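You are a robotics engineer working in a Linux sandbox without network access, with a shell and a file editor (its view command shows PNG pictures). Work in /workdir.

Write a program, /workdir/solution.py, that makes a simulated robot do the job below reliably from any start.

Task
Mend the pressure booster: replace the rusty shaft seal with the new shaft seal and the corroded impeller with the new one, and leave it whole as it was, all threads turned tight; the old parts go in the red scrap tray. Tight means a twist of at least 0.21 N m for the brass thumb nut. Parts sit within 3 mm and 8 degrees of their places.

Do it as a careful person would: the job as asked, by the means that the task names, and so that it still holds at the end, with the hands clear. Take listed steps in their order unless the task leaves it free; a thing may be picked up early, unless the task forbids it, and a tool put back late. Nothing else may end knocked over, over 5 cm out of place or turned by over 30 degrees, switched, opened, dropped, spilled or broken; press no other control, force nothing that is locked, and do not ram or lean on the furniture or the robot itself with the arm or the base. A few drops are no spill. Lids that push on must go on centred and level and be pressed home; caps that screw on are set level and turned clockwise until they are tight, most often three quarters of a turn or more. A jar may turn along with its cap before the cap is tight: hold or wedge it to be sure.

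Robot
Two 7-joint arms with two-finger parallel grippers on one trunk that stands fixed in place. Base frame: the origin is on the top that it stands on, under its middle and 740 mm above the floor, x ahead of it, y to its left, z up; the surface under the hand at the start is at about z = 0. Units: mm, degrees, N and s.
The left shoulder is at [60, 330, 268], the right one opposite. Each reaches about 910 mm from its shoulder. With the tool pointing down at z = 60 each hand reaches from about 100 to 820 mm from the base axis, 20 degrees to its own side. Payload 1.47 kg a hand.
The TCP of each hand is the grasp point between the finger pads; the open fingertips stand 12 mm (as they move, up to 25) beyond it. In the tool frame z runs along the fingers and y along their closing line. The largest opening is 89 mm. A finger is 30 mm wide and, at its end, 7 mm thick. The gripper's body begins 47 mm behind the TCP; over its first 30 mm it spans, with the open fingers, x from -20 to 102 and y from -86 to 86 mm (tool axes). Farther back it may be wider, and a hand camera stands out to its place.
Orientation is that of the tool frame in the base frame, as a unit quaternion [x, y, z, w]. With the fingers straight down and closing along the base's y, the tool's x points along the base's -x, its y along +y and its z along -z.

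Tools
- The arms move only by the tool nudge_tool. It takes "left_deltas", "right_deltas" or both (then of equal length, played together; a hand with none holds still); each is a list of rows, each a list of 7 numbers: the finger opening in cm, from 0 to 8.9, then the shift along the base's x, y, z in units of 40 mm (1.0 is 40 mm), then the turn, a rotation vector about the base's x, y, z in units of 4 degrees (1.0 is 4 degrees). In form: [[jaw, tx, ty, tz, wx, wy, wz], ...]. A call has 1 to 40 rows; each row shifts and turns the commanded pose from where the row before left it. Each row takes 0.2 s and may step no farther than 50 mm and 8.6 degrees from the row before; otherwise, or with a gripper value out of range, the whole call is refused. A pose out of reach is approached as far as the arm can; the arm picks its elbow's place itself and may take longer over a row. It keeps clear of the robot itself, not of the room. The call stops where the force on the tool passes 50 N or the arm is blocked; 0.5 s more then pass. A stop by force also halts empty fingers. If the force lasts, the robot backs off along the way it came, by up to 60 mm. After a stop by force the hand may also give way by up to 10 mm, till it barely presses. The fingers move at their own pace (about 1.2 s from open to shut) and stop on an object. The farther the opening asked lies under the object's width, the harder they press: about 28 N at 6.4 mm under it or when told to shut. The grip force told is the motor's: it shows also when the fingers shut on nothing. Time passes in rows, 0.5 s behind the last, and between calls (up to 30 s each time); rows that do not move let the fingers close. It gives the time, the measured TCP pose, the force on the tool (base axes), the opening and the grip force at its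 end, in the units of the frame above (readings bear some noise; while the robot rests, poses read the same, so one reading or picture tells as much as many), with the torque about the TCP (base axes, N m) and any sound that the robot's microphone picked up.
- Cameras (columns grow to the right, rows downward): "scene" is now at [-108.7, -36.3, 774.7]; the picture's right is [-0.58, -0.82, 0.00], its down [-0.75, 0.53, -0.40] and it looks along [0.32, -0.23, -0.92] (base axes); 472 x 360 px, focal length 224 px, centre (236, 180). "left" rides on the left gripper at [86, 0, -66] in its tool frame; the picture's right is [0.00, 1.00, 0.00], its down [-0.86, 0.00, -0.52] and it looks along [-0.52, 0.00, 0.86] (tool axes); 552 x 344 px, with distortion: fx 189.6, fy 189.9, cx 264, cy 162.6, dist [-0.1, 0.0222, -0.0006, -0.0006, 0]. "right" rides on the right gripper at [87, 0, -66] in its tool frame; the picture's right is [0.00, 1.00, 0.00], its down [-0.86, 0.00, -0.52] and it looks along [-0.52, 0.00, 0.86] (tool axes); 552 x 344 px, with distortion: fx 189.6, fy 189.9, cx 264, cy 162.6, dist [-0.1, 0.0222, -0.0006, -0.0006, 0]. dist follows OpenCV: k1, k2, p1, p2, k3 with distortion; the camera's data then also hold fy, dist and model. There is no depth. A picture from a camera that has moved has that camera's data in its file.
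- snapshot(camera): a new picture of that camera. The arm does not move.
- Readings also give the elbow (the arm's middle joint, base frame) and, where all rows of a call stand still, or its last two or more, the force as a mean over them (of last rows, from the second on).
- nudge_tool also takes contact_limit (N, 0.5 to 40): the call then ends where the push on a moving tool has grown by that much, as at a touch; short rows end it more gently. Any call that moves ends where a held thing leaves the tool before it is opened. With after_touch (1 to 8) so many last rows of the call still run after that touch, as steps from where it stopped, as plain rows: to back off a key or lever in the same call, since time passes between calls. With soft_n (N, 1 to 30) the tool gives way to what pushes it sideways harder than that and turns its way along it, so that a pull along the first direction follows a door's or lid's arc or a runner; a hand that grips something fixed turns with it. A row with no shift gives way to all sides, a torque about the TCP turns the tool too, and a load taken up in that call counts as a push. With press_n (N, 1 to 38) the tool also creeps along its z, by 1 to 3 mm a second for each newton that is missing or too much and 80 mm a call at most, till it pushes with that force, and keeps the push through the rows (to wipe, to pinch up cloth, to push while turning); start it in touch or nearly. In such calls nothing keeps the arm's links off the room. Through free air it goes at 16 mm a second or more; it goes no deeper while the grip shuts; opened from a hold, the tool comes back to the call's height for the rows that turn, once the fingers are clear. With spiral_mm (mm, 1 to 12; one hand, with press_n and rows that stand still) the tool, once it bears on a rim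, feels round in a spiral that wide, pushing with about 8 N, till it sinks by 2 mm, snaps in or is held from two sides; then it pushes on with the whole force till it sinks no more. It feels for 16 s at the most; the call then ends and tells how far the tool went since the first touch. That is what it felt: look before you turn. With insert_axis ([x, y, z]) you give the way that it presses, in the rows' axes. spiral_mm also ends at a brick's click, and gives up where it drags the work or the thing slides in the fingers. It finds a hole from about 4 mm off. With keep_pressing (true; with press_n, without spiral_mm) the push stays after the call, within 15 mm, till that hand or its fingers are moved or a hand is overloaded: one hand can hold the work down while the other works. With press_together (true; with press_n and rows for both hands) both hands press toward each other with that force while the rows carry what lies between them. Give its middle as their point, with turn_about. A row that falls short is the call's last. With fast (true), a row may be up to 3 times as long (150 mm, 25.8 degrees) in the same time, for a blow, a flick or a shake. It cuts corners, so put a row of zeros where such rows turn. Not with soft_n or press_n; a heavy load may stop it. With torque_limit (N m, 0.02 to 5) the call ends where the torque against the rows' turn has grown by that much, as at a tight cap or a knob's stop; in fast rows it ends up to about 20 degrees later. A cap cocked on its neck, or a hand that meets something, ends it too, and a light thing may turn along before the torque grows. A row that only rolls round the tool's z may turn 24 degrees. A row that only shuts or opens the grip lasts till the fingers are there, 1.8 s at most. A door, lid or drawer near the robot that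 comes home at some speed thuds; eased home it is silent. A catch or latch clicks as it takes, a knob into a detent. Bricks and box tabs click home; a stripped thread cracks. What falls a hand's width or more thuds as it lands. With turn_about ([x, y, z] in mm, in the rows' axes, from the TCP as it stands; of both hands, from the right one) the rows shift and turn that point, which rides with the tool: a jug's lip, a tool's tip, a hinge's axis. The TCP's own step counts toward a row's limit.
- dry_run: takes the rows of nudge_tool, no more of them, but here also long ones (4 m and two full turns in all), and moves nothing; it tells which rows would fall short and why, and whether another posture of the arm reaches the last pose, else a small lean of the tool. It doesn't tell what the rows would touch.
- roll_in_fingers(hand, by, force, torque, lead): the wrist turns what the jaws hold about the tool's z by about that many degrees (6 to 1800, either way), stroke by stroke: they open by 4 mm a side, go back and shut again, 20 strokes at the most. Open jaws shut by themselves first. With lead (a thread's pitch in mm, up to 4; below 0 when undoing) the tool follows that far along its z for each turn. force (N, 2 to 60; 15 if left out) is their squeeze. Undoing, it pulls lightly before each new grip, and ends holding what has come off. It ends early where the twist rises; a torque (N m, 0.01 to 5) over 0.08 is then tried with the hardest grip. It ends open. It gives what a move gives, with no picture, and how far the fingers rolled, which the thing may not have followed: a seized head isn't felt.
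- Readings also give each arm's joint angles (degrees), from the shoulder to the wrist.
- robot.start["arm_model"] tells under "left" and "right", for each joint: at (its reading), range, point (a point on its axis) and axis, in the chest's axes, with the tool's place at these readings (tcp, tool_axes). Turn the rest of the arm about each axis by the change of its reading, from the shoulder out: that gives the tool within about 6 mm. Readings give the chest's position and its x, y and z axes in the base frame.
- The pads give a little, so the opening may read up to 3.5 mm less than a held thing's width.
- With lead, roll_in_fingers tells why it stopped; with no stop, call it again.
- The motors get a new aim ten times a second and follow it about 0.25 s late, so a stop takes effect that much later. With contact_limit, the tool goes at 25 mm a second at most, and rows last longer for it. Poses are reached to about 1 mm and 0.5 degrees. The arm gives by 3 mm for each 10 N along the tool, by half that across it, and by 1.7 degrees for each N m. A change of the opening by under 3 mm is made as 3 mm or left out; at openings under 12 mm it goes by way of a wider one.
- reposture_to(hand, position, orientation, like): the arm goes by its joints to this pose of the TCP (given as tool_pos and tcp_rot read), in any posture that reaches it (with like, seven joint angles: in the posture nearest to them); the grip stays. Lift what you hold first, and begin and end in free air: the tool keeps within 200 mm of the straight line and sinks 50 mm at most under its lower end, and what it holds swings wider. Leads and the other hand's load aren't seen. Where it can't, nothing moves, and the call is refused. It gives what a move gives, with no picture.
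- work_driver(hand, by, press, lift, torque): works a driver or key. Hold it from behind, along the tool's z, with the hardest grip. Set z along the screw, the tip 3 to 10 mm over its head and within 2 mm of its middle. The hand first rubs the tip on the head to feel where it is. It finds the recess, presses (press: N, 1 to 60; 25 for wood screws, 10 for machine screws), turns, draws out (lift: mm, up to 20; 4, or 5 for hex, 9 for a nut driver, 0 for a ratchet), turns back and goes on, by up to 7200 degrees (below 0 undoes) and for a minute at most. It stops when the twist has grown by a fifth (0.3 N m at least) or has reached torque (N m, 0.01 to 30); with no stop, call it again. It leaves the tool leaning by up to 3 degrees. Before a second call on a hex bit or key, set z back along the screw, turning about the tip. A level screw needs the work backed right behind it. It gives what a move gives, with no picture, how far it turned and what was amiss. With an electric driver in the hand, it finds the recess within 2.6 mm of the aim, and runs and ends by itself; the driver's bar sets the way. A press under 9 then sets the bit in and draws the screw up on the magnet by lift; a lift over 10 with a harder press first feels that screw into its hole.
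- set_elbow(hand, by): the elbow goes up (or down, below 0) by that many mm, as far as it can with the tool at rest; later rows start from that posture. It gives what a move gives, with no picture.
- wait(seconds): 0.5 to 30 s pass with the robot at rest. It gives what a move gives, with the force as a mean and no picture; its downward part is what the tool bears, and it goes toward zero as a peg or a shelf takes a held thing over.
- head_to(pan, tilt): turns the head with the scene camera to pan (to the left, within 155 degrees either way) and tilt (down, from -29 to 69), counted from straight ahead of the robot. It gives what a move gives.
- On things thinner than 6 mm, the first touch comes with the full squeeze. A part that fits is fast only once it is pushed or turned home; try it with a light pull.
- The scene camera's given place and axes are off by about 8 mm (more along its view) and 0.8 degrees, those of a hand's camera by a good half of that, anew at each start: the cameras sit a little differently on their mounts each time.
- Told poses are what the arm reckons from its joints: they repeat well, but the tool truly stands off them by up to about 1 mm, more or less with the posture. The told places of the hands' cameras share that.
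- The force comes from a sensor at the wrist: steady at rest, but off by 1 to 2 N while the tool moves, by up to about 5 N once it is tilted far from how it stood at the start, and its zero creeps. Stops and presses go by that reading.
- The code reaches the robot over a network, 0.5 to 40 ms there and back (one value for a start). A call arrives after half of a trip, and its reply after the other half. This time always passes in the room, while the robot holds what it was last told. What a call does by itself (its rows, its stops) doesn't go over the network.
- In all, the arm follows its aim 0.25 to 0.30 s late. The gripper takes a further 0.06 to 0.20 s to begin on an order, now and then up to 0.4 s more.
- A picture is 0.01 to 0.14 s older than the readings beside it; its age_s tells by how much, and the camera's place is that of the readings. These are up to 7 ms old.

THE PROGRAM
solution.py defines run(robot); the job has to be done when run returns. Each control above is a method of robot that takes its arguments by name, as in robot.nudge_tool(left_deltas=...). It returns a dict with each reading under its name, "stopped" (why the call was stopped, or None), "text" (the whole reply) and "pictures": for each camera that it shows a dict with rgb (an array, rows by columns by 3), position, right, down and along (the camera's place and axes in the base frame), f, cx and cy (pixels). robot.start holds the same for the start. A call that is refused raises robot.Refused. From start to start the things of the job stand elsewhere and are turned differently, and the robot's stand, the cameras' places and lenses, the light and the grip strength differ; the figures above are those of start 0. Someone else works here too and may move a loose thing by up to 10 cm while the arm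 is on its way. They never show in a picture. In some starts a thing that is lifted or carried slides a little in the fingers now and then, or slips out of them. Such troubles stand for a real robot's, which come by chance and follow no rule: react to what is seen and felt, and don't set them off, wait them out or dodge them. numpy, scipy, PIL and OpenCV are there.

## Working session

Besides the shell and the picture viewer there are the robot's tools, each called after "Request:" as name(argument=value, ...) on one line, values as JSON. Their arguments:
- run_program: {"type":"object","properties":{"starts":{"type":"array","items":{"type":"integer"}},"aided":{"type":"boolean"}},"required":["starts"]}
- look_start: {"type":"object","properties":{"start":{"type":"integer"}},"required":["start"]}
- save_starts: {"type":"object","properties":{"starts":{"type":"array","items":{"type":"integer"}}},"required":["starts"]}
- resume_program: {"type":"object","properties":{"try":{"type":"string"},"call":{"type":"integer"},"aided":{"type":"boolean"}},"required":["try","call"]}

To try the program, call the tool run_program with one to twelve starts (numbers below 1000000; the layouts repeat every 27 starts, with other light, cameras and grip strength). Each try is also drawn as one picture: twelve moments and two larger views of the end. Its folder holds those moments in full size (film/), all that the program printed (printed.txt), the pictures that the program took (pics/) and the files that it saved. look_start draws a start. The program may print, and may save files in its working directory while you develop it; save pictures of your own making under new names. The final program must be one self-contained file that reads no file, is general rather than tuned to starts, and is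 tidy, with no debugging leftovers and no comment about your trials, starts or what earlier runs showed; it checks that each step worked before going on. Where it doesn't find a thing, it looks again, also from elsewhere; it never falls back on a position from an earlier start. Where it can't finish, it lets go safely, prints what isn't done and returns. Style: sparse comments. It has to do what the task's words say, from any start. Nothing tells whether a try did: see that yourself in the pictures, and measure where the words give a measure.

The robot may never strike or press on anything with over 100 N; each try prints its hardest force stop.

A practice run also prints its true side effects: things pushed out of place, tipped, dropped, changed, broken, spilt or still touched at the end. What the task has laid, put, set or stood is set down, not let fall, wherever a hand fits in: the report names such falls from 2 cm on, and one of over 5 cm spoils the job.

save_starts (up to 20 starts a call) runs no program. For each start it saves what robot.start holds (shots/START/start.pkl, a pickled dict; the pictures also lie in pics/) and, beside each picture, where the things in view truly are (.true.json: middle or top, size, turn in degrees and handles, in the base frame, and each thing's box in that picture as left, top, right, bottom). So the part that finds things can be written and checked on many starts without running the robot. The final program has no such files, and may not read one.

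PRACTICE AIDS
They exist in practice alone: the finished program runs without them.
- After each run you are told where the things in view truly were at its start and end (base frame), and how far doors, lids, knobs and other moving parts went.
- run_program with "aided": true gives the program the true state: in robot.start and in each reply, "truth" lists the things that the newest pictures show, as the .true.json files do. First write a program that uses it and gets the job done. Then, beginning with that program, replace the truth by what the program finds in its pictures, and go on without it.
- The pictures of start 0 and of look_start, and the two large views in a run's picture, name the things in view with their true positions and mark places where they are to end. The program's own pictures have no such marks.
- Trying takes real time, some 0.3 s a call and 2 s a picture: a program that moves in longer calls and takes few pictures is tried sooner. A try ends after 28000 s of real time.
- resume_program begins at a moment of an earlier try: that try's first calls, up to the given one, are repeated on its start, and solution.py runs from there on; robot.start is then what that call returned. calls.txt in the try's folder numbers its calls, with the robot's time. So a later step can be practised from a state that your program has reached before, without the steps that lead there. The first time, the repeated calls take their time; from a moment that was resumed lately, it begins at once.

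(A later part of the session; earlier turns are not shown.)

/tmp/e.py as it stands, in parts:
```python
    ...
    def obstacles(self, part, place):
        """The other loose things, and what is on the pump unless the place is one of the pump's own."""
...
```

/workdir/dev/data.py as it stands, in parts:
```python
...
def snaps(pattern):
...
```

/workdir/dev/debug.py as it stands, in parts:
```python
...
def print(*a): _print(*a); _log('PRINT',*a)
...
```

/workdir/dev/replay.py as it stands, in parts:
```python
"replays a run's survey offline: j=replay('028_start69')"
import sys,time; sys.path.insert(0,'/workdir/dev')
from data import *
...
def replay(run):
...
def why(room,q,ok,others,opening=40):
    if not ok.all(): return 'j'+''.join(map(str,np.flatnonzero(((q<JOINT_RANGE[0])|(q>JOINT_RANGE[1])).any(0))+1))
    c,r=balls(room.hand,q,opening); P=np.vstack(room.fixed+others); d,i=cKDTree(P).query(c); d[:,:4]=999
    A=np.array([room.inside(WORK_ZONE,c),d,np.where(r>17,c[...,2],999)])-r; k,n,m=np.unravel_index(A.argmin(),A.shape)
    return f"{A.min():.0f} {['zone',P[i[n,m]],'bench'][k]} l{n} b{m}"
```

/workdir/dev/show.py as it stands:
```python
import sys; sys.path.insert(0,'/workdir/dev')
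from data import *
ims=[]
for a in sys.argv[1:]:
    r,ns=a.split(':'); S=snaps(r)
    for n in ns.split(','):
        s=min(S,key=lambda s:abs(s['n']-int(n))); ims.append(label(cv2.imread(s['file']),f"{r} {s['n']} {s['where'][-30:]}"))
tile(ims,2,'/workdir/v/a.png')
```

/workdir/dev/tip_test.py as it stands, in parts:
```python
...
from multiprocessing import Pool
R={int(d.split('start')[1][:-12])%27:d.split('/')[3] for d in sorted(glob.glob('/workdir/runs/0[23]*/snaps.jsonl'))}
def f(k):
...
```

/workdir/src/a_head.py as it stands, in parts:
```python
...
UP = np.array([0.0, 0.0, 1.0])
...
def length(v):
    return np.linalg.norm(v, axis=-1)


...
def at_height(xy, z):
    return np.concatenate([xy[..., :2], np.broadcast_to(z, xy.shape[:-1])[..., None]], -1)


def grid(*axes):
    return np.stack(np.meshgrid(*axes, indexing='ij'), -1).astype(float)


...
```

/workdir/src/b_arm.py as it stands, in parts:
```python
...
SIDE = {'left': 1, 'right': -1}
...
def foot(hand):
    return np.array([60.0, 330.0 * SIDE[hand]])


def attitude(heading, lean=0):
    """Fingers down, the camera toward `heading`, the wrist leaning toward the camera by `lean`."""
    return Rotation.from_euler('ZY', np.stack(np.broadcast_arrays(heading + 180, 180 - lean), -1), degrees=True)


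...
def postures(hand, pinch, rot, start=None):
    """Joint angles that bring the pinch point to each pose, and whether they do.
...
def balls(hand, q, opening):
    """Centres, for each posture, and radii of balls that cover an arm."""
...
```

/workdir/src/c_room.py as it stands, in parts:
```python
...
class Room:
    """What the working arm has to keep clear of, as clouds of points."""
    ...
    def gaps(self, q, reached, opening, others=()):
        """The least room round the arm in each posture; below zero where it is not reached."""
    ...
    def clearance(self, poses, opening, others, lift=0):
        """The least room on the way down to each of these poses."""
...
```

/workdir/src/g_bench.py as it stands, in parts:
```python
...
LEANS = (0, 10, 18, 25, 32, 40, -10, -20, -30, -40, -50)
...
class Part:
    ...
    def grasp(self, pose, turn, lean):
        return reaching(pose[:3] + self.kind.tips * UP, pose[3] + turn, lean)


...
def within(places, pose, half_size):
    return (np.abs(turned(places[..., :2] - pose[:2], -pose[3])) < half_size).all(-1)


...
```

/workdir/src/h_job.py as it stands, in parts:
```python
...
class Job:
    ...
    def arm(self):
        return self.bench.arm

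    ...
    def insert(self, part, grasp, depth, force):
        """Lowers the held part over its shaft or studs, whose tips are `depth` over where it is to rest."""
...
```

```bash
cd /workdir; ./at 031_start140 1 5 22 150 | grep -v "> search 4 3 " | head -60
```

```text
242 attempt.fit.fetch_upright.fetch.pick.look SNAP
 > search 1 130 1.84 [272.6 341.9 0.0 170.0] 1.12 [197.0 223.7 0.0 164.0]
 > see new impeller True [272.9 341.8 0.0 171.0]
243 pick.settle 531.8 [278.8 340.7 54.0] F [0.4 0.5 0.1] Tz 0.02 gap 32.9 N0
244 fetch.pick 533.3 [277.4 340.6 36.5] F [0.0 0.3 0.1] Tz 0.02 gap 32.9 N0
245 pick.grip 535.2 [277.4 340.6 36.5] F [0.3 0.3 0.3] Tz 0.01 gap 19.9 N17
 # new impeller [274 341 10] -8 0
246 fetch.pick 536.3 [277.6 341.1 44.7] F [-0.3 0.5 -0.2] Tz 0.01 gap 19.9 N0
 # new impeller [274 341 11] -8 1
247 pick.rise 538.6 [312.8 335.6 252.5] F [0.1 0.4 -0.1] Tz 0.01 gap 15.2 N0 heard: thud STOP9 the held thing left the tool
 # booster leaflet [478 415 133] -91 0
 # new impeller [354 499 29] -81 146
PRINT While fitting the new impeller: the new impeller slipped out of the fingers.
248 recover.let_go 539.8 [312.9 335.6 252.5] F [-0.1 0.4 0.3] Tz 0.02 gap 36.5 N0
 # new impeller [337 504 10] -116 180
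249 let_go.rise 541.3 [333.0 332.1 369.0] F [0.1 0.7 0.2] Tz 0.02 gap 36.5 N0
250 attempt.recover.seek.look_from.travel.swing_to 544.4 [319.1 353.6 369.0] F [0.1 0.6 0.0] Tz 0.00 gap 36.5 N0
251 attempt.recover.seek.look_from.look SNAP
252 attempt.recover.seek.look_from.travel.swing_to 546.8 [294.0 348.4 368.7] F [0.1 0.7 0.2] Tz 0.00 gap 36.5 N0
253 attempt.recover.seek.look_from.look SNAP
254 attempt.recover.seek.look_from.travel.swing_to 549.3 [294.3 322.9 368.6] F [0.5 0.6 0.1] Tz 0.00 gap 36.5 N0
255 attempt.recover.seek.look_from.look SNAP
256 attempt.recover.seek.look_from.travel.swing_to 551.7 [320.1 319.4 369.0] F [-0.4 0.5 0.2] Tz 0.00 gap 36.5 N0
257 attempt.recover.seek.look_from.look SNAP
 > search 4 600 1.21 [337.9 507.5 0.0 153.0] 0.81 [332.9 500.0 0.0 127.0]
 > search 4 72
 > search 4 52 0.08 [273.7 495.5 52.0 98.0]
 > search 4 3
 > search 4 3
 > search 4 3
 > search 4 3
 > search 4 3
 > search 4 3
 > search 4 3
 > search 4 3
 > search 4 3
 > search 4 3
 > search 4 3
 > search 4 3
 > search 4 3
 > search 4 3
 > search 4 3
 > search 4 3
258 attempt.recover.seek.examine.look_closely.hover.travel.swing_to 559.4 [338.0 507.7 369.3] F [-0.2 0.6 -0.3] Tz 0.00 gap 36.5 N0
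260 examine.look_closely 561.8 [337.3 507.6 122.0] F [-0.3 0.2 -0.1] Tz 0.01 gap 36.5 N0
261 attempt.recover.seek.examine.look_closely.look SNAP
262 hover.rise 564.4 [337.3 507.3 368.9] F [0.1 0.5 0.0] Tz 0.00 gap 36.5 N0
263 attempt.recover.seek.examine.look_closely.hover.travel.swing_to 567.5 [337.6 507.8 368.7] F [-0.1 0.4 0.1] Tz 0.00 gap 36.5 N0
265 examine.look_closely 569.8 [337.9 507.3 123.5] F [0.2 0.2 0.0] Tz 0.00 gap 36.5 N0
266 attempt.recover.seek.examine.look_closely.look SNAP
267 hover.rise 572.4 [337.2 507.2 368.6] F [0.4 0.4 -0.3] Tz 0.01 gap 36.5 N0
268 attempt.recover.seek.examine.look_closely.hover.travel.swing_to 575.5 [337.5 507.6 368.4] F [-0.2 0.3 0.0] Tz 0.00 gap 36.5 N0
```

```bash
cd /workdir; cat > dev/reach_map.py <<'E'
import sys; sys.path.insert(0,'/workdir/dev')
from replay import *
from multiprocessing import Pool
import pickle
R={int(d.split('start')[1][:-12])%27:d.split('/')[3] for d in sorted(glob.glob('/workdir/runs/0[23]*/snaps.jsonl'))}
def f(k):
    j=replay(R[k]); b=j.bench; near=b.arm.hand; far=[h for h in SIDE if h!=near][0]
    q=postures(near,at_height(foot(near)+[330,0],480),attitude(-90*SIDE[near]))[0]
    r2=Room(far,b.pump,balls(near,q,89)); n0=len(r2.fixed); r2.fixed+=b.arm.room.fixed[n0:]
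    nut=b.nuts[0]; out={}
    for x in range(-150,451,30):
        for y in np.arange(-300,301,30)+round(b.pump[1]):
            p=np.array([x,y,0,0.])
            if length(p[:2]-b.pump[:2])<74 or length(p[:2])<62 or min(length(p[:2]-foot(h)) for h in SIDE)<78: continue
            p[2]=10*within(p,b.pump,80); res=[]
            others=b.obstacles(nut,p)
            for room,leans in ((b.arm.room,(0,)),(b.arm.room,LEANS),(b.arm.room,(50,-60)),(r2,LEANS+(50,-60))):
                H=grid(np.arange(0,360,20),leans).reshape(-1,2).T
                res.append(room.clearance(nut.grasp(p,*H),36,others).max())
                if res[-1]>2: break
            out[x,y]=len(res)+(res[-1]<=2)
    return k,b.pump,out
with Pool(2) as P:
    for k,pump,out in P.imap(f,[int(a) for a in sys.argv[1:]]):
        w=np.zeros(6)
        for p,v in out.items(): w[v]+=np.exp(-length(np.array(p)-pump[:2])**2/2/170**2)
        print(k,pump,(w/w.sum()*100)[1:])
        ys=sorted({p[1] for p in out})
        for x in range(450,-151,-30): print('%5d'%x,' '.join(' .oLFX'[out.get((x,y),0)] for y in ys[::-1]))
E
time python3 dev/reach_map.py 20 19
```

```text
20 [ 147. -121.    0.    0.] [32. 45.  0.  1. 22.]
  450 X X X X X X o o o o X X X X X X . . . . .
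  420 X X X X X X X o o o . . . . . . . . . . .
  390 X X X X X X X o o . . . . . . . o X X . .
  360 X X X X X X X X o . . . . . . . o X o . .
  330 . o o o X X X o . . . . . . . . . . . . .
  300 . . . . . . . . . . . . . . . . . . . . .
  270 . . . . X . . . . . . . . . o o o o o o o
  240 . . . X X X o . o o o o o o o o o o o o o
  210 . . . X X X . o o       o o o o o o o o o
  180 . . . . F o . o           X o o o o o o o
  150 . . . . . . o o           X o o o o o o o
  120 o . . . . . o X           X o X       o o
   90 o o . . o o o X X       X X X           X
   60 o o . . o o   X X o o o o X X           o
   30 o o . . X       X o o o o o o           o
    0 o o o o           . o o o o o X       o o
  -30 o o o o X       o . o o o o o o X X X o o
  -60 o o o F F X   X o . o X X X X X X X X o X
  -90 o o o F F o o o o . o X X X X X X X o o X
 -120 X L o o o o o o o . . . . o o o o o o o o
 -150 F o o o o o o o o . . . . . o o o o o o o
19 [149. 180.   0.  -0.] [34. 45.  0.  0. 21.]
  450 X X X L L o o o o . . o o o X o . . . . .
  420 X X X X X o o o o . . . . . . . . X . . .
  390 X X X X X X o o o . . . . . . . . X X . .
  360 X X X X X X X o o . . . . . . . . X X . .
  330 X X X X X X X X o . . . . . . . . . . . .
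  300 X X X X X X X o . . . . o . . . . . . . .
  270 X X X X X X X X o . . . . . . . . . . . .
  240 . o o o o o o o o o o o o . . . . . . . .
  210 o o o X X o o o o       o o . . . . . . .
  180 o o X X X X o X           o . . . . . . o
  150 o o X X X X o X           o o . . . . . .
  120 o o o X       X           X o . o . . . .
   90 o o o           X       X X o o o o o . .
   60 o o o           X o o o o o X o   o o o .
   30 o o o           o o o o o . X       X . .
    0 o o o X       o o o o o o .           o o
  -30 o o o o X X X o o o o o o . o       X o o
  -60 X X o o o X X o o o o o . . o X   X F F o
  -90 X o o o o o o o o o o . . . o o o o F F o
 -120 . o o o o o o o o o . . . . o o o o o o o
 -150 . . o o o o o o o . . . . . o o o o o o o
real	1m33.115s
user	3m3.709s
sys	0m0.492s
```

```bash
cd /workdir; cat > dev/reach_map2.py <<'E'
import sys; sys.path.insert(0,'/workdir/dev')
from replay import *
from multiprocessing import Pool
R={int(d.split('start')[1][:-12])%27:d.split('/')[3] for d in sorted(glob.glob('/workdir/runs/0[23]*/snaps.jsonl'))}
def clear(room,tip,H,opening,others):
    h,l,c=H; rot=attitude(h,l)*Rotation.from_euler('x',c[:,None],degrees=True)
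    corners=np.array([[sx*15,sy*(opening/2+7),5.5] for sx in (1,-1) for sy in (1,-1)])
    C=np.stack([rot.apply(k) for k in corners],1)
    pt=tip-C[...,2].min(1)[:,None]*UP
    z=rot.apply(UP); G=[]
    for back in (0,20,50,100):
        q,ok=postures(room.hand,pt-back*z+back*0.3*UP,rot); G.append(room.gaps(q,ok,opening,others))
    g=np.min(G,0); i=g.argmax(); q,ok=postures(room.hand,pt[i],rot[i])
    return f'{g[i]:.0f} {H[:,i]} n{(g>2).sum()} '+why(room,q,ok,others,opening)
def f(a):
    k,x,y=a
    j=replay(R[k%27]); b=j.bench; near=b.arm.hand; far=[h for h in SIDE if h!=near][0]
    q=postures(near,at_height(foot(near)+[330,0],480),attitude(-90*SIDE[near]))[0]
    r2=Room(far,b.pump,balls(near,q,89)); n0=len(r2.fixed); r2.fixed+=b.arm.room.fixed[n0:]
    nut=b.nuts[0]; p=np.array([x,y,0,0.]); p[2]=10*within(p,b.pump,80); others=b.obstacles(nut,p); out=[f'{a} {b.pump}']
    for room in (b.arm.room,r2):
        for name,op,z,cants in (('grasp',36,2,[0]),('grasp cant',36,2,[-20,-10,10,20]),('drag',0,15,[0]),('drag cant',0,15,[-60,-45,-30,-15,15,30,45,60])):
            H=grid(np.arange(0,360,15),LEANS+(50,-60),cants).reshape(-1,3).T
            out.append(f'  {room.hand} {name}: '+clear(room,p[:3]+z*UP,H,op,others))
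    return '\n'.join(out)
with Pool(2) as P:
    for r in P.imap(f,[(155,94,-27),(116,93,404),(142,94,-74),(155,125,-273)]): print(r)
E
time python3 dev/reach_map2.py
```

```text
(155, 94, -27) [ 147. -121.    0.    0.]
  right grasp: -1 [ 45. -60.   0.] n0 j7
  right grasp cant: 7 [210. -40.  20.] n12 7 [113. -41.  10.] l0 b30
  right drag: 15 [225. -50.   0.] n5 15 [ 98. -41.  10.] l0 b30
  right drag cant: 17 [105.  32.  45.] n145 17 bench l0 b42
  left grasp: 3 [240. -50.   0.] n1 3 [113. -41.  10.] l0 b30
  left grasp cant: 3 [255. -50. -20.] n3 3 [113. -41.  10.] l0 b30
  left drag: 15 [225. -50.   0.] n7 15 [ 98. -41.  10.] l0 b30
  left drag cant: 17 [105.  32.  45.] n83 17 bench l0 b42
(116, 93, 404) [147.  80.   0.   0.]
  left grasp: 4 [60. 40.  0.] n4 4 [103. 380.  23.] l0 b21
  left grasp cant: 6 [ 60.  40. -10.] n13 6 [103. 380.  31.] l0 b21
  left drag: 4 [135.  40.   0.] n12 4 [ 84. 391.  47.] l0 b32
  left drag cant: 8 [165. -60.  60.] n382 8 [ 84. 391.  39.] l0 b29
  right grasp: -1 [0. 0. 0.] n0 j4
  right grasp cant: -1 [  0.   0. -20.] n0 j4
  right drag: -1 [0. 0. 0.] n0 j4
  right drag cant: 1 [105. -40.  45.] n0 1 [113. 370.  70.] l0 b34
(142, 94, -74) [  98. -169.    0.   -0.]
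  right grasp: -0 [45. 40.  0.] n0 -0 [117. -89.  10.] l0 b20
  right grasp cant: 8 [195. -30.  20.] n21 8 [109. -89.  10.] l0 b30
  right drag: 15 [30. 40.  0.] n10 15 [102. -89.  10.] l0 b20
  right drag cant: 17 [300. -30. -60.] n123 17 [128. -17.  20.] l0 b34
  left grasp: -0 [45. 40.  0.] n0 -0 [117. -89.  10.] l0 b20
  left grasp cant: 8 [195. -30.  20.] n15 8 [109. -89.  10.] l0 b30
  left drag: 16 [225. -50.   0.] n13 16 [102. -89.  10.] l0 b30
  left drag cant: 18 [255. -50. -30.] n104 18 [102. -89.  10.] l0 b30
(155, 125, -273) [ 147. -121.    0.    0.]
  right grasp: 2 [15. 40.  0.] n1 2 [ 120. -302.   23.] l0 b21
  right grasp cant: 8 [45. 32. 20.] n8 8 [ 120. -302.   23.] l0 b21
  right drag: 8 [345.  40.   0.] n6 8 [ 108. -285.   39.] l0 b21
  right drag cant: 13 [135. -60.  45.] n265 13 [ 108. -285.   39.] l0 b29
  left grasp: 5 [195. -60.   0.] n4 5 [ 120. -302.   23.] l0 b29
  left grasp cant: 10 [45. 25. 10.] n22 10 [  97. -275.   23.] l0 b30
  left drag: 10 [195. -60.   0.] n17 10 [ 113. -290.   39.] l0 b29
  left drag cant: 13 [135. -60.  45.] n130 13 [ 108. -285.   39.] l0 b29
real	0m32.386s
user	1m2.523s
sys	0m0.696s
```

```bash
cd /workdir; for r in 031_start116 030_start155; do ./at $r 2 14 0 260 | grep -v "^ #" | grep -v "> search" | tail -16; done
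```

```text
 > match 3 0 1.86 [91.8 403.3 0.0 6.0]
 > match 3 360 1.06 [94.8 406.8 0.0 224.0]
 > seek nut [91.8 403.3 0.0 6.0] False
309 pick.rise 627.1 [-26.2 519.8 366.9] F [0.1 0.6 -0.1] Tz -0.03 gap 35.7 N0
310 fetch.pick 628.4 [-26.1 519.8 366.9] F [0.2 0.6 0.0] Tz -0.03 gap 38.9 N0
 > approach nut False (310 0)
 > free_spots nut [307.2 70.0] [302.2 0.0] [367.2 30.0] [362.2 -40.0] [272.2 230.0] [317.2 -95.0]
311 take_up.pick 629.4 [-26.1 519.7 366.9] F [0.2 0.4 -0.1] Tz -0.02 gap 38.9 N0
312 attempt.screw_on.fetch_upright.fetch.put_aside.take_up.pick.approach.hover.travel.swing_to 634.1 [160.0 555.3 366.7] F [0.5 0.2 0.0] Tz -0.02 gap 38.9 N0
313 attempt.screw_on.fetch_upright.fetch.put_aside.take_up.pick.approach.hover.can_go DRY ["left hand would fall short: row 7 8 (row 7: the arm would meet the robot's body; short by 27.0 mm and 0.0 degrees; no clear posture reaches the last pose from here)"]
314 attempt.screw_on.fetch_upright.fetch.put_aside.take_up.pick.approach.hover.travel.swing_to 635.1 [185.9 542.9 365.2] F [0.6 0.2 0.2] Tz -0.02 gap 38.9 N0
315 attempt.screw_on.fetch_upright.fetch.put_aside.take_up.pick.approach.hover.can_go DRY ["left hand would fall short: row 7 8 (row 7: the arm would meet the robot's body; short by 34.0 mm and 0.0 degrees; no clear posture reaches the last pose from here; it 
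316 attempt.screw_on.fetch_upright.fetch.put_aside.take_up.pick.approach.hover.travel.swing_to 636.2 [228.3 501.6 364.7] F [0.6 0.1 0.1] Tz -0.02 gap 38.9 N0
317 attempt.screw_on.fetch_upright.fetch.put_aside.take_up.pick.approach.hover.can_go DRY ["left hand would fall short: row 7 8 (row 7: the arm would meet the robot's body; short by 55.0 mm and 0.0 degrees; no clear posture reaches the last pose from here)"]
 > approach nut False (30 40)
PRINT While screwing the nuts on: there is no room for the hand at the nut.
460 hover.rise 886.3 [133.1 43.2 368.1] F [1.1 0.2 0.8] Tz -0.07 gap 36.4 N0
461 attempt.recover.seek.examine.look_closely.hover.travel.swing_to 889.7 [208.8 -148.1 368.8] F [0.9 0.0 0.7] Tz -0.01 gap 36.4 N0
463 examine.look_closely 891.3 [208.5 -148.4 242.1] F [1.1 0.0 0.7] Tz -0.01 gap 36.4 N0
464 attempt.recover.seek.examine.look_closely.look SNAP
465 hover.rise 893.1 [208.8 -147.4 369.6] F [1.2 -0.1 0.4] Tz 0.00 gap 36.4 N0
466 attempt.recover.seek.examine.look_closely.hover.travel.swing_to 896.2 [209.3 -148.2 369.0] F [1.1 -0.1 0.7] Tz -0.02 gap 36.4 N0
468 examine.look_closely 897.8 [208.6 -147.6 242.4] F [1.0 0.0 0.9] Tz -0.01 gap 36.4 N0
469 attempt.recover.seek.examine.look_closely.look SNAP
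470 hover.rise 899.6 [208.2 -147.7 369.2] F [1.0 0.0 0.6] Tz -0.02 gap 36.4 N0
471 attempt.recover.seek.examine.look_closely.hover.travel.swing_to 902.7 [208.6 -147.5 368.7] F [1.1 -0.2 0.7] Tz -0.02 gap 36.4 N0
473 examine.look_closely 904.3 [209.2 -148.3 242.9] F [1.0 -0.2 0.9] Tz -0.01 gap 36.4 N0
474 attempt.recover.seek.examine.look_closely.look SNAP
 > match 3 0 0.60 [194.4 -132.4 115.0 -2.0]
 > match 3 360 0.67 [199.4 -137.4 115.0 314.0]
PRINT While screwing the nuts on: the nut was not found.
```

```bash
cd /workdir; cat src/e_shapes.py
```

```text
# A shape has coloured spots and edges; it looks the same again after `period` degrees, or at any turn with 0.
Shape = namedtuple('Shape', 'spots edges period')


def spots(radius, z, centre=(0, 0), n=8):
    return ring(radius, z, centre, n)[:, 0]


def arch(radius, x):
    """Edge pieces along the upper half of a rim of a nut or seal that lies on its side, its top toward x."""
    return np.roll(ring(radius, x)[:11], 1, -1) + 13.5 * UP


def lying_shape(colour, rims):
    inner = np.vstack([arch(radius - 3, 0.8 * x)[::2, 0] for radius, x in rims])
    return Shape([(colour, inner)], np.vstack([arch(*rim) for rim in rims]), 360)


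def impeller_shapes(colour):
    disc = [(colour, np.vstack([spots(30, 8, n=12), spots(18, 8)])), ('not ' + colour, spots(44, 4, n=12))]
    return Shape(disc, ring(35.5, 3), 0), Shape(disc, np.vstack([oblong(10, 10, 20), oblong(4.9, 3.6, 20)]), 180)


def on_leaflet(points):
    """From places on the sheet, counted from the middle of its big top view, to the leaflet's frame."""
    return points[..., :1] * LEAFLET_SLOPE + points[..., 1:2] * [0, 1, 0] + 56 * UP


SEAL_SEAT, IMPELLER_SEAT, CASING_SEAT, NUT_SEAT = 117, 139, 112, 164  # heights of the parts' undersides
SHAFT_TOP, STUD_TOP, PITCH, THREAD = 157, 180, 1.25, 7.5
TRAY_SIZE, TRAY_FLOOR = (85, 60), 4
IMPELLER, CORRODED_IMPELLER = impeller_shapes('brass'), impeller_shapes('green')
NUT = [Shape([('brass', spots(9, 15))], np.vstack([ring(13.3, 15), ring(3.7, 15, n=12)]), 0)]
SEAL = [Shape([('dark', spots(2, 22, n=4)), ('steel', spots(10, 22))], np.vstack([ring(13.7, 22), ring(5.1, 22)]), 0)]
RUSTY_SEAL = [Shape([('rust', spots(10, 22))], SEAL[0].edges, 0)]
SEAL_RIMS = (13.7, -11), (13.7, -6), (12.5, 0), (13.7, 5), (13.7, 11)
LYING_SEAL, LYING_RUSTY_SEAL = lying_shape('steel', SEAL_RIMS), lying_shape('rust', SEAL_RIMS)
LYING_NUT = lying_shape('brass', [(13.3, 5), (13.3, -5), (7.3, -10)])
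PIPE = np.vstack([ring(12.5, 80), ring(19.5, 80)])
DOME = [('bluish', np.vstack([spots(16, 80), spots(42, 52, n=12)]))]
BOSSES = np.vstack([ring(r, 52, stud, 10) for stud in STUDS for r in (4.2, 10.5)])
OUTLET = [('bluish', grid([-60, -70], [-6, 6], [36]).reshape(-1, 3))]
CASING = Shape(DOME, PIPE, 0), Shape(DOME + OUTLET, np.vstack([PIPE, BOSSES]), 360)
TRAY = (Shape([('red', np.vstack([spots(45, 6), spots(70, 16, n=24), spots(90, 16, n=24)]))], ring(0, 0, n=1), 0),
        Shape([('red', oblong(76, 51, 16)[:, 0]), ('not red', oblong(99, 74, 16)[:, 0])], oblong(*TRAY_SIZE, 28), 180))
SHEET = oblong(150, 210, 0, 8) + [86, 126, 0]
LEAFLET = (Shape([('blue', on_leaflet(spots(26, 0))), ('not blue', on_leaflet(spots(62, 0)))], ring(0, 0, n=1), 0),
           Shape([('blue', on_leaflet(np.vstack([spots(26, 0)] + [spots(12, 0, c, 4) for c in ((32, 150), (158, 274), (156, -24))]))),
                  ('not blue', on_leaflet(spots(62, 0)))],
                 on_leaflet(np.vstack([SHEET, oblong(52, 52, 0)])), 360))


def likeness(views, shape, poses, votes=1):
    """Colour and edge match, up to 2, of the shape at each pose: the mean of its `votes` best views."""
    if len(poses) > 2000:
        return np.concatenate([likeness(views, shape, half, votes) for half in np.array_split(poses, 2)])
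    edges, scores = placed(shape.edges, poses), []
    patches = [(colour, placed(points, poses)) for colour, points in shape.spots]
    for view in views:
        tint = np.prod([view.read(view.colour(colour), points).mean(-1) for colour, points in patches], 0)
        scores.append(tint + np.minimum(1, 2 * tint) * agreement(view, edges))
    return np.sort(scores, 0)[-votes:].mean(0)


def search(views, shapes, centre, reach, step, votes=1, tries=4):
    """The best few (score, pose) of a thing within reach of a pose."""
    rough, fine = shapes[0], shapes[-1]
    poses = around(centre * [1, 1, 1, 0], reach, step)
    colour, points = rough.spots[0]
    probes = placed(points[::len(points) // 2], poses)
    poses = poses[sum(view.read(view.colour(colour), probes).max(1) > 0.25 for view in views) >= votes]
    scores, found = likeness(views, rough, poses, votes), []
    while len(poses) and len(found) < tries:
        peak = poses[scores.argmax()]
        near = around(peak, 1.5 * step, step / 2, np.arange(0, fine.period or 1, 3))
        near = around(near[likeness(views, fine, near, votes).argmax()], step / 2, step / 4, (-1, 0, 1))
        fit = likeness(views, fine, near, votes)
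        found.append((fit.max(), near[fit.argmax()]))
        far = length(poses - peak) > 25
        poses, scores = poses[far], scores[far]
    return found


def match(views, shape, places):
    """The best (score, pose) of a shape, turned any way, at about one of these places."""
    votes = min(len(views), 3)
    poses = (places[:, None] + around(0, 0, 1, np.arange(0, shape.period or 1, 10))).reshape(-1, 4)
    poses = around(poses[likeness(views, shape, poses, votes).argmax()], 1.5, 0.5, np.arange(-6, 7, 2))
    fit = likeness(views, shape, poses, 2)
    return fit.max(), poses[fit.argmax()]


def nut_is_inverted(view, pose):
    """Its top is plain; its underside has a collar."""
    return np.median(view.read(view.slope, placed(spots(8, 15, n=24), pose))) > 0.085


def seal_is_inverted(view, pose):
    """Its lower rim is evenly light; its upper one is of steel and mirrors the dark fingers."""
    facing = 13.5 * direction(bearing(view.eye - pose[:3]) + np.arange(-55, 56, 5)) + pose[:2]
    lower, upper = (view.read(view.level.mean(2), at_height(facing, pose[2] + z)) for z in (2, 19))
    return lower.mean() - 2 * lower.std() < upper.mean() - 2 * upper.std()


def sight_pump(view):
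    """Roughly where the pump stands in a head picture: a blue dome with brass round it."""
    poses = grid(np.arange(-200, 600, 6), np.arange(-600, 600, 6), [0], [0]).reshape(-1, 4)
    blue = view.read(view.colour('blue'), placed(np.vstack([spots(25, 165), spots(42, 165, n=12)]), poses))
    brass = view.read(view.colour('brass'), placed(spots(62, 177, n=40), poses))
    scores = blue.mean(1) + 2 * np.minimum(brass.mean(1), 0.2)
    return poses[scores.argmax()] if scores.max() > 0.9 else None


def sight_nuts(view, pump):
    tops = np.vstack([spots(9, NUT_SEAT + 15, stud) for stud in STUDS])
    poses = around(pump, 40, 4, np.arange(0, 120, 4))
    pump = poses[view.read(view.colour('brass'), placed(tops, poses)).mean(1).argmax()]
    for stud in placed(at_height(STUDS, NUT_SEAT), pump):
        for score, pose in search([view], NUT, np.r_[stud, 0], 12, 2, tries=1):
            if score > 1.55:
                yield refined(view, NUT[0], pose)[:3] + 15 * UP


def refined(view, shape, pose):
    dx, dy, turn = snap_to_edges(view, lambda c: placed(shape.edges, pose + [c[0], c[1], 0, c[2]]), [5, 5, 5])
    return pose + [dx, dy, 0, turn]


def calibrate(views, pump):
    """The camera's mount error and the pump's pose, from the three nuts seen from several sides."""
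    seen = [(view, top, view.project(top)) for view in views for top in sight_nuts(view, pump)]
    if len(seen) < 8:
        return None
    fits = []
    for turn in bearing(seen[0][1] - pump[:3]) + np.array([0, 120, 240]):
        guess = np.r_[pump[:3], turn]
        studs = [length(placed(at_height(STUDS, top[2]), guess) - top).argmin() for _, top, _ in seen]

        def misfit(x):
            for view in views:
                view.remount(x[:6])
            tops = placed(at_height(STUDS, NUT_SEAT + 15), guess + [x[6], x[7], 0, x[8]])
            off = [view.project(tops[stud]) - pixel for (view, _, pixel), stud in zip(seen, studs)]
            return np.r_[np.ravel(off), 0.3 * x[:6] / [4, 4, 6, 0.5, 0.5, 0.5]]
        x = solve(misfit, np.zeros(9))
        fits.append((np.abs(misfit(x)).mean(), x[:6], guess + [x[6], x[7], 0, x[8]]))
    error, mount, pump = min(fits, key=lambda fit: fit[0])
    for view in views:
        view.remount(mount)
    return (mount, pump) if error < 0.6 else None


def bareness(views, cells):
    """For each cell of the bench, the share of views that show it plain and grey."""
    plain = seen = 0
    for view in views:
        open_sight = np.ones(view.slope.shape)
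        open_sight[185:, 150:380] = open_sight[260:] = 0  # the hand itself
        counts = (view.read(open_sight, cells) > 0.9) & (length(cells - view.eye) < 1.6 * view.eye[2])
        smooth = (cv2.GaussianBlur(view.slope, (0, 0), 1.5) < 0.024) & (length(view.tint) < 0.16)
        plain, seen = plain + counts * view.read(smooth & (view.rgb.mean(2) > 40), cells), seen + counts
    return ndimage.median_filter(plain / np.maximum(seen, 1), 5), seen
```

```bash
cd /workdir; cat src/d_view.py; python3 dev/show.py 031_start140:257,261,266,271 029_start140:$(grep "look_closely.look SNAP" runs/029_start140/log.txt | head -2 | cut -d' ' -f1 | paste -sd,)
```

```text
# ---- Seeing ----

COLOURS = {  # ranges of log(R/G) and log(G/B), the picture's colour cast taken out
    'brass': (-0.12, 0.55, 0.3, 9), 'blue': (-9, -0.2, -0.6, -0.08), 'red': (0.6, 9, -0.3, 0.25),
    'green': (-9, -0.15, 0.0, 0.5), 'rust': (0.2, 0.9, 0.05, 0.7), 'steel': (-0.12, 0.12, -0.2, 0.12)}


class View:
    """A picture and its camera. `mount` corrects the camera's told place (mm) and axes (degrees)."""

    def __init__(self, picture, mount=np.zeros(6)):
        self.picture, self.masks = picture, {}
        self.remount(mount)
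        self.rgb = cv2.GaussianBlur(np.float32(picture['rgb']), (0, 0), 0.7)
        self.level = np.log(self.rgb + 12)
        tint = -np.diff(self.level, axis=2)
        self.tint = tint - np.median(tint[length(tint) < 0.3], axis=0)
        gx, gy = (cv2.Scharr(self.level, -1, *order, scale=1 / 32) for order in ((1, 0), (0, 1)))
        self.slope = np.sqrt((gx * gx + gy * gy).mean(2))
        doubled = np.dstack([(gx * gx - gy * gy).mean(2), (2 * gx * gy).mean(2)])
        self.grain = doubled / (self.slope ** 2 + 0.025 ** 2)[..., None]

    def remount(self, mount):
        told = np.array([self.picture[key] for key in ('right', 'down', 'along')]).T
        self.eye = self.picture['position'] + told @ mount[:3]
        self.axes = told @ Rotation.from_rotvec(mount[3:], degrees=True).as_matrix()

    def project(self, points):
        p = self.picture
        local = np.float32((points - self.eye) @ self.axes)
        x, y = np.moveaxis((local[..., :2] / np.maximum(local[..., 2:], 1)).clip(-3, 3), -1, 0)
        k1, k2, p1, p2, k3 = np.float32(p.get('dist', np.zeros(5)))
        rr = x * x + y * y
        gain = 1 + rr * (k1 + rr * (k2 + rr * k3)) + 2 * (p1 * y + p2 * x)
        return np.stack([(x * gain + p2 * rr) * p['f'] + p['cx'], (y * gain + p1 * rr) * p.get('fy', p['f']) + p['cy']], -1)

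    def colour(self, name):
        if name not in self.masks:
            if name.startswith('not '):
                mask = 1 - self.colour(name[4:])
            elif name == 'bluish':
                mask = ((-self.tint.sum(2) - 0.1) / 0.12).clip(0, 1)
            elif name == 'dark':
                grey = self.level.mean(2)
                mask = ((cv2.GaussianBlur(grey, (0, 0), 9) - grey) / 0.4).clip(0, 1)
            else:
                mask = ((self.tint > COLOURS[name][::2]) & (self.tint < COLOURS[name][1::2])).all(2)
            self.masks[name] = np.float32(mask)
        return self.masks[name]

    def read(self, image, points, outside=0):
        return sample(image, self.project(points), outside)


def sample(image, pixels, outside=0):
    flat = np.float32(pixels).reshape(-1, 2)
    packed = np.resize(flat, (len(flat) // 4096 + 1, 4096, 2))
    values = cv2.remap(np.float32(image), packed, None, cv2.INTER_LINEAR, borderValue=(outside,) * 4)
    return values.reshape(-1, *image.shape[2:])[:len(flat)].reshape(pixels.shape[:-1] + image.shape[2:])


def ring(radius, z, centre=(0, 0), n=20):
    """Edge pieces, as pairs of close points, round a level circle."""
    return at_height(centre + radius * direction(np.arange(n)[:, None] * 360 / n + [-2, 2]), z)


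def outline(corners, n=5):
    corners = np.array(corners, float)
    share = ((np.arange(n)[:, None] + [0.95, 1.05]) / (n + 1))[..., None]
    return np.concatenate([a + share * (b - a) for a, b in zip(corners, np.roll(corners, -1, 0))])


def oblong(x, y, z, n=5):
    return outline([[x, y, z], [-x, y, z], [-x, -y, z], [x, -y, z]], n)


def pieces(view, edges):
    ends = view.project(edges)
    run = ends[..., 1, :] - ends[..., 0, :]
    return ends.mean(-2), run[..., ::-1] * np.float32([1, -1]) / (length(run)[..., None] + 1e-9)


def agreement(view, edges):
    """How well the picture's edges run along these edge pieces, from -1 to 1."""
    middle, normal = pieces(view, edges)
    grain, nx, ny = sample(view.grain, middle), normal[..., 0], normal[..., 1]
    return (grain[..., 0] * (nx * nx - ny * ny) + grain[..., 1] * 2 * nx * ny).mean(-1)


def snap_to_edges(view, edges_for, spread, reach=2.5):
    """The small change of some parameters that lays `edges_for(change)` on the picture's nearest edges."""
    change, offsets = np.zeros(len(spread)), np.linspace(-reach, reach, 21)
    for _ in range(3):
        middle, normal = pieces(view, edges_for(change))
        across = middle[:, None] + offsets[:, None] * normal[:, None]
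        step = length(sample(view.rgb, across + 0.7 * normal[:, None]) - sample(view.rgb, across - 0.7 * normal[:, None]))
        peak = step.max(1) + 1e-6
        share = (step / peak[:, None]) ** 12 + 1e-9
        found = middle + normal * (share @ offsets / share.sum(1))[:, None]
        weight = np.minimum(1, peak / 20) * (np.maximum(step[:, 0], step[:, -1]) < 0.97 * peak)

        def misfit(c):
            return np.r_[weight * ((pieces(view, edges_for(c))[0] - found) * normal).sum(1), 0.5 * c / spread]
        change = solve(misfit, change)
    return change


def solve(misfit, start):
    def slopes(x):
        return np.stack([(misfit(x + d) - misfit(x - d)) / 0.1 for d in 0.05 * np.eye(len(x))], 1)
    return least_squares(misfit, start, slopes, loss='soft_l1', f_scale=0.4, xtol=1e-4, ftol=1e-4).x


def around(pose, reach, step, turns=(0,)):
    span = np.arange(-reach, reach + step / 2, step)
    return pose + grid(span, span, [0], turns).reshape(-1, 4)
```

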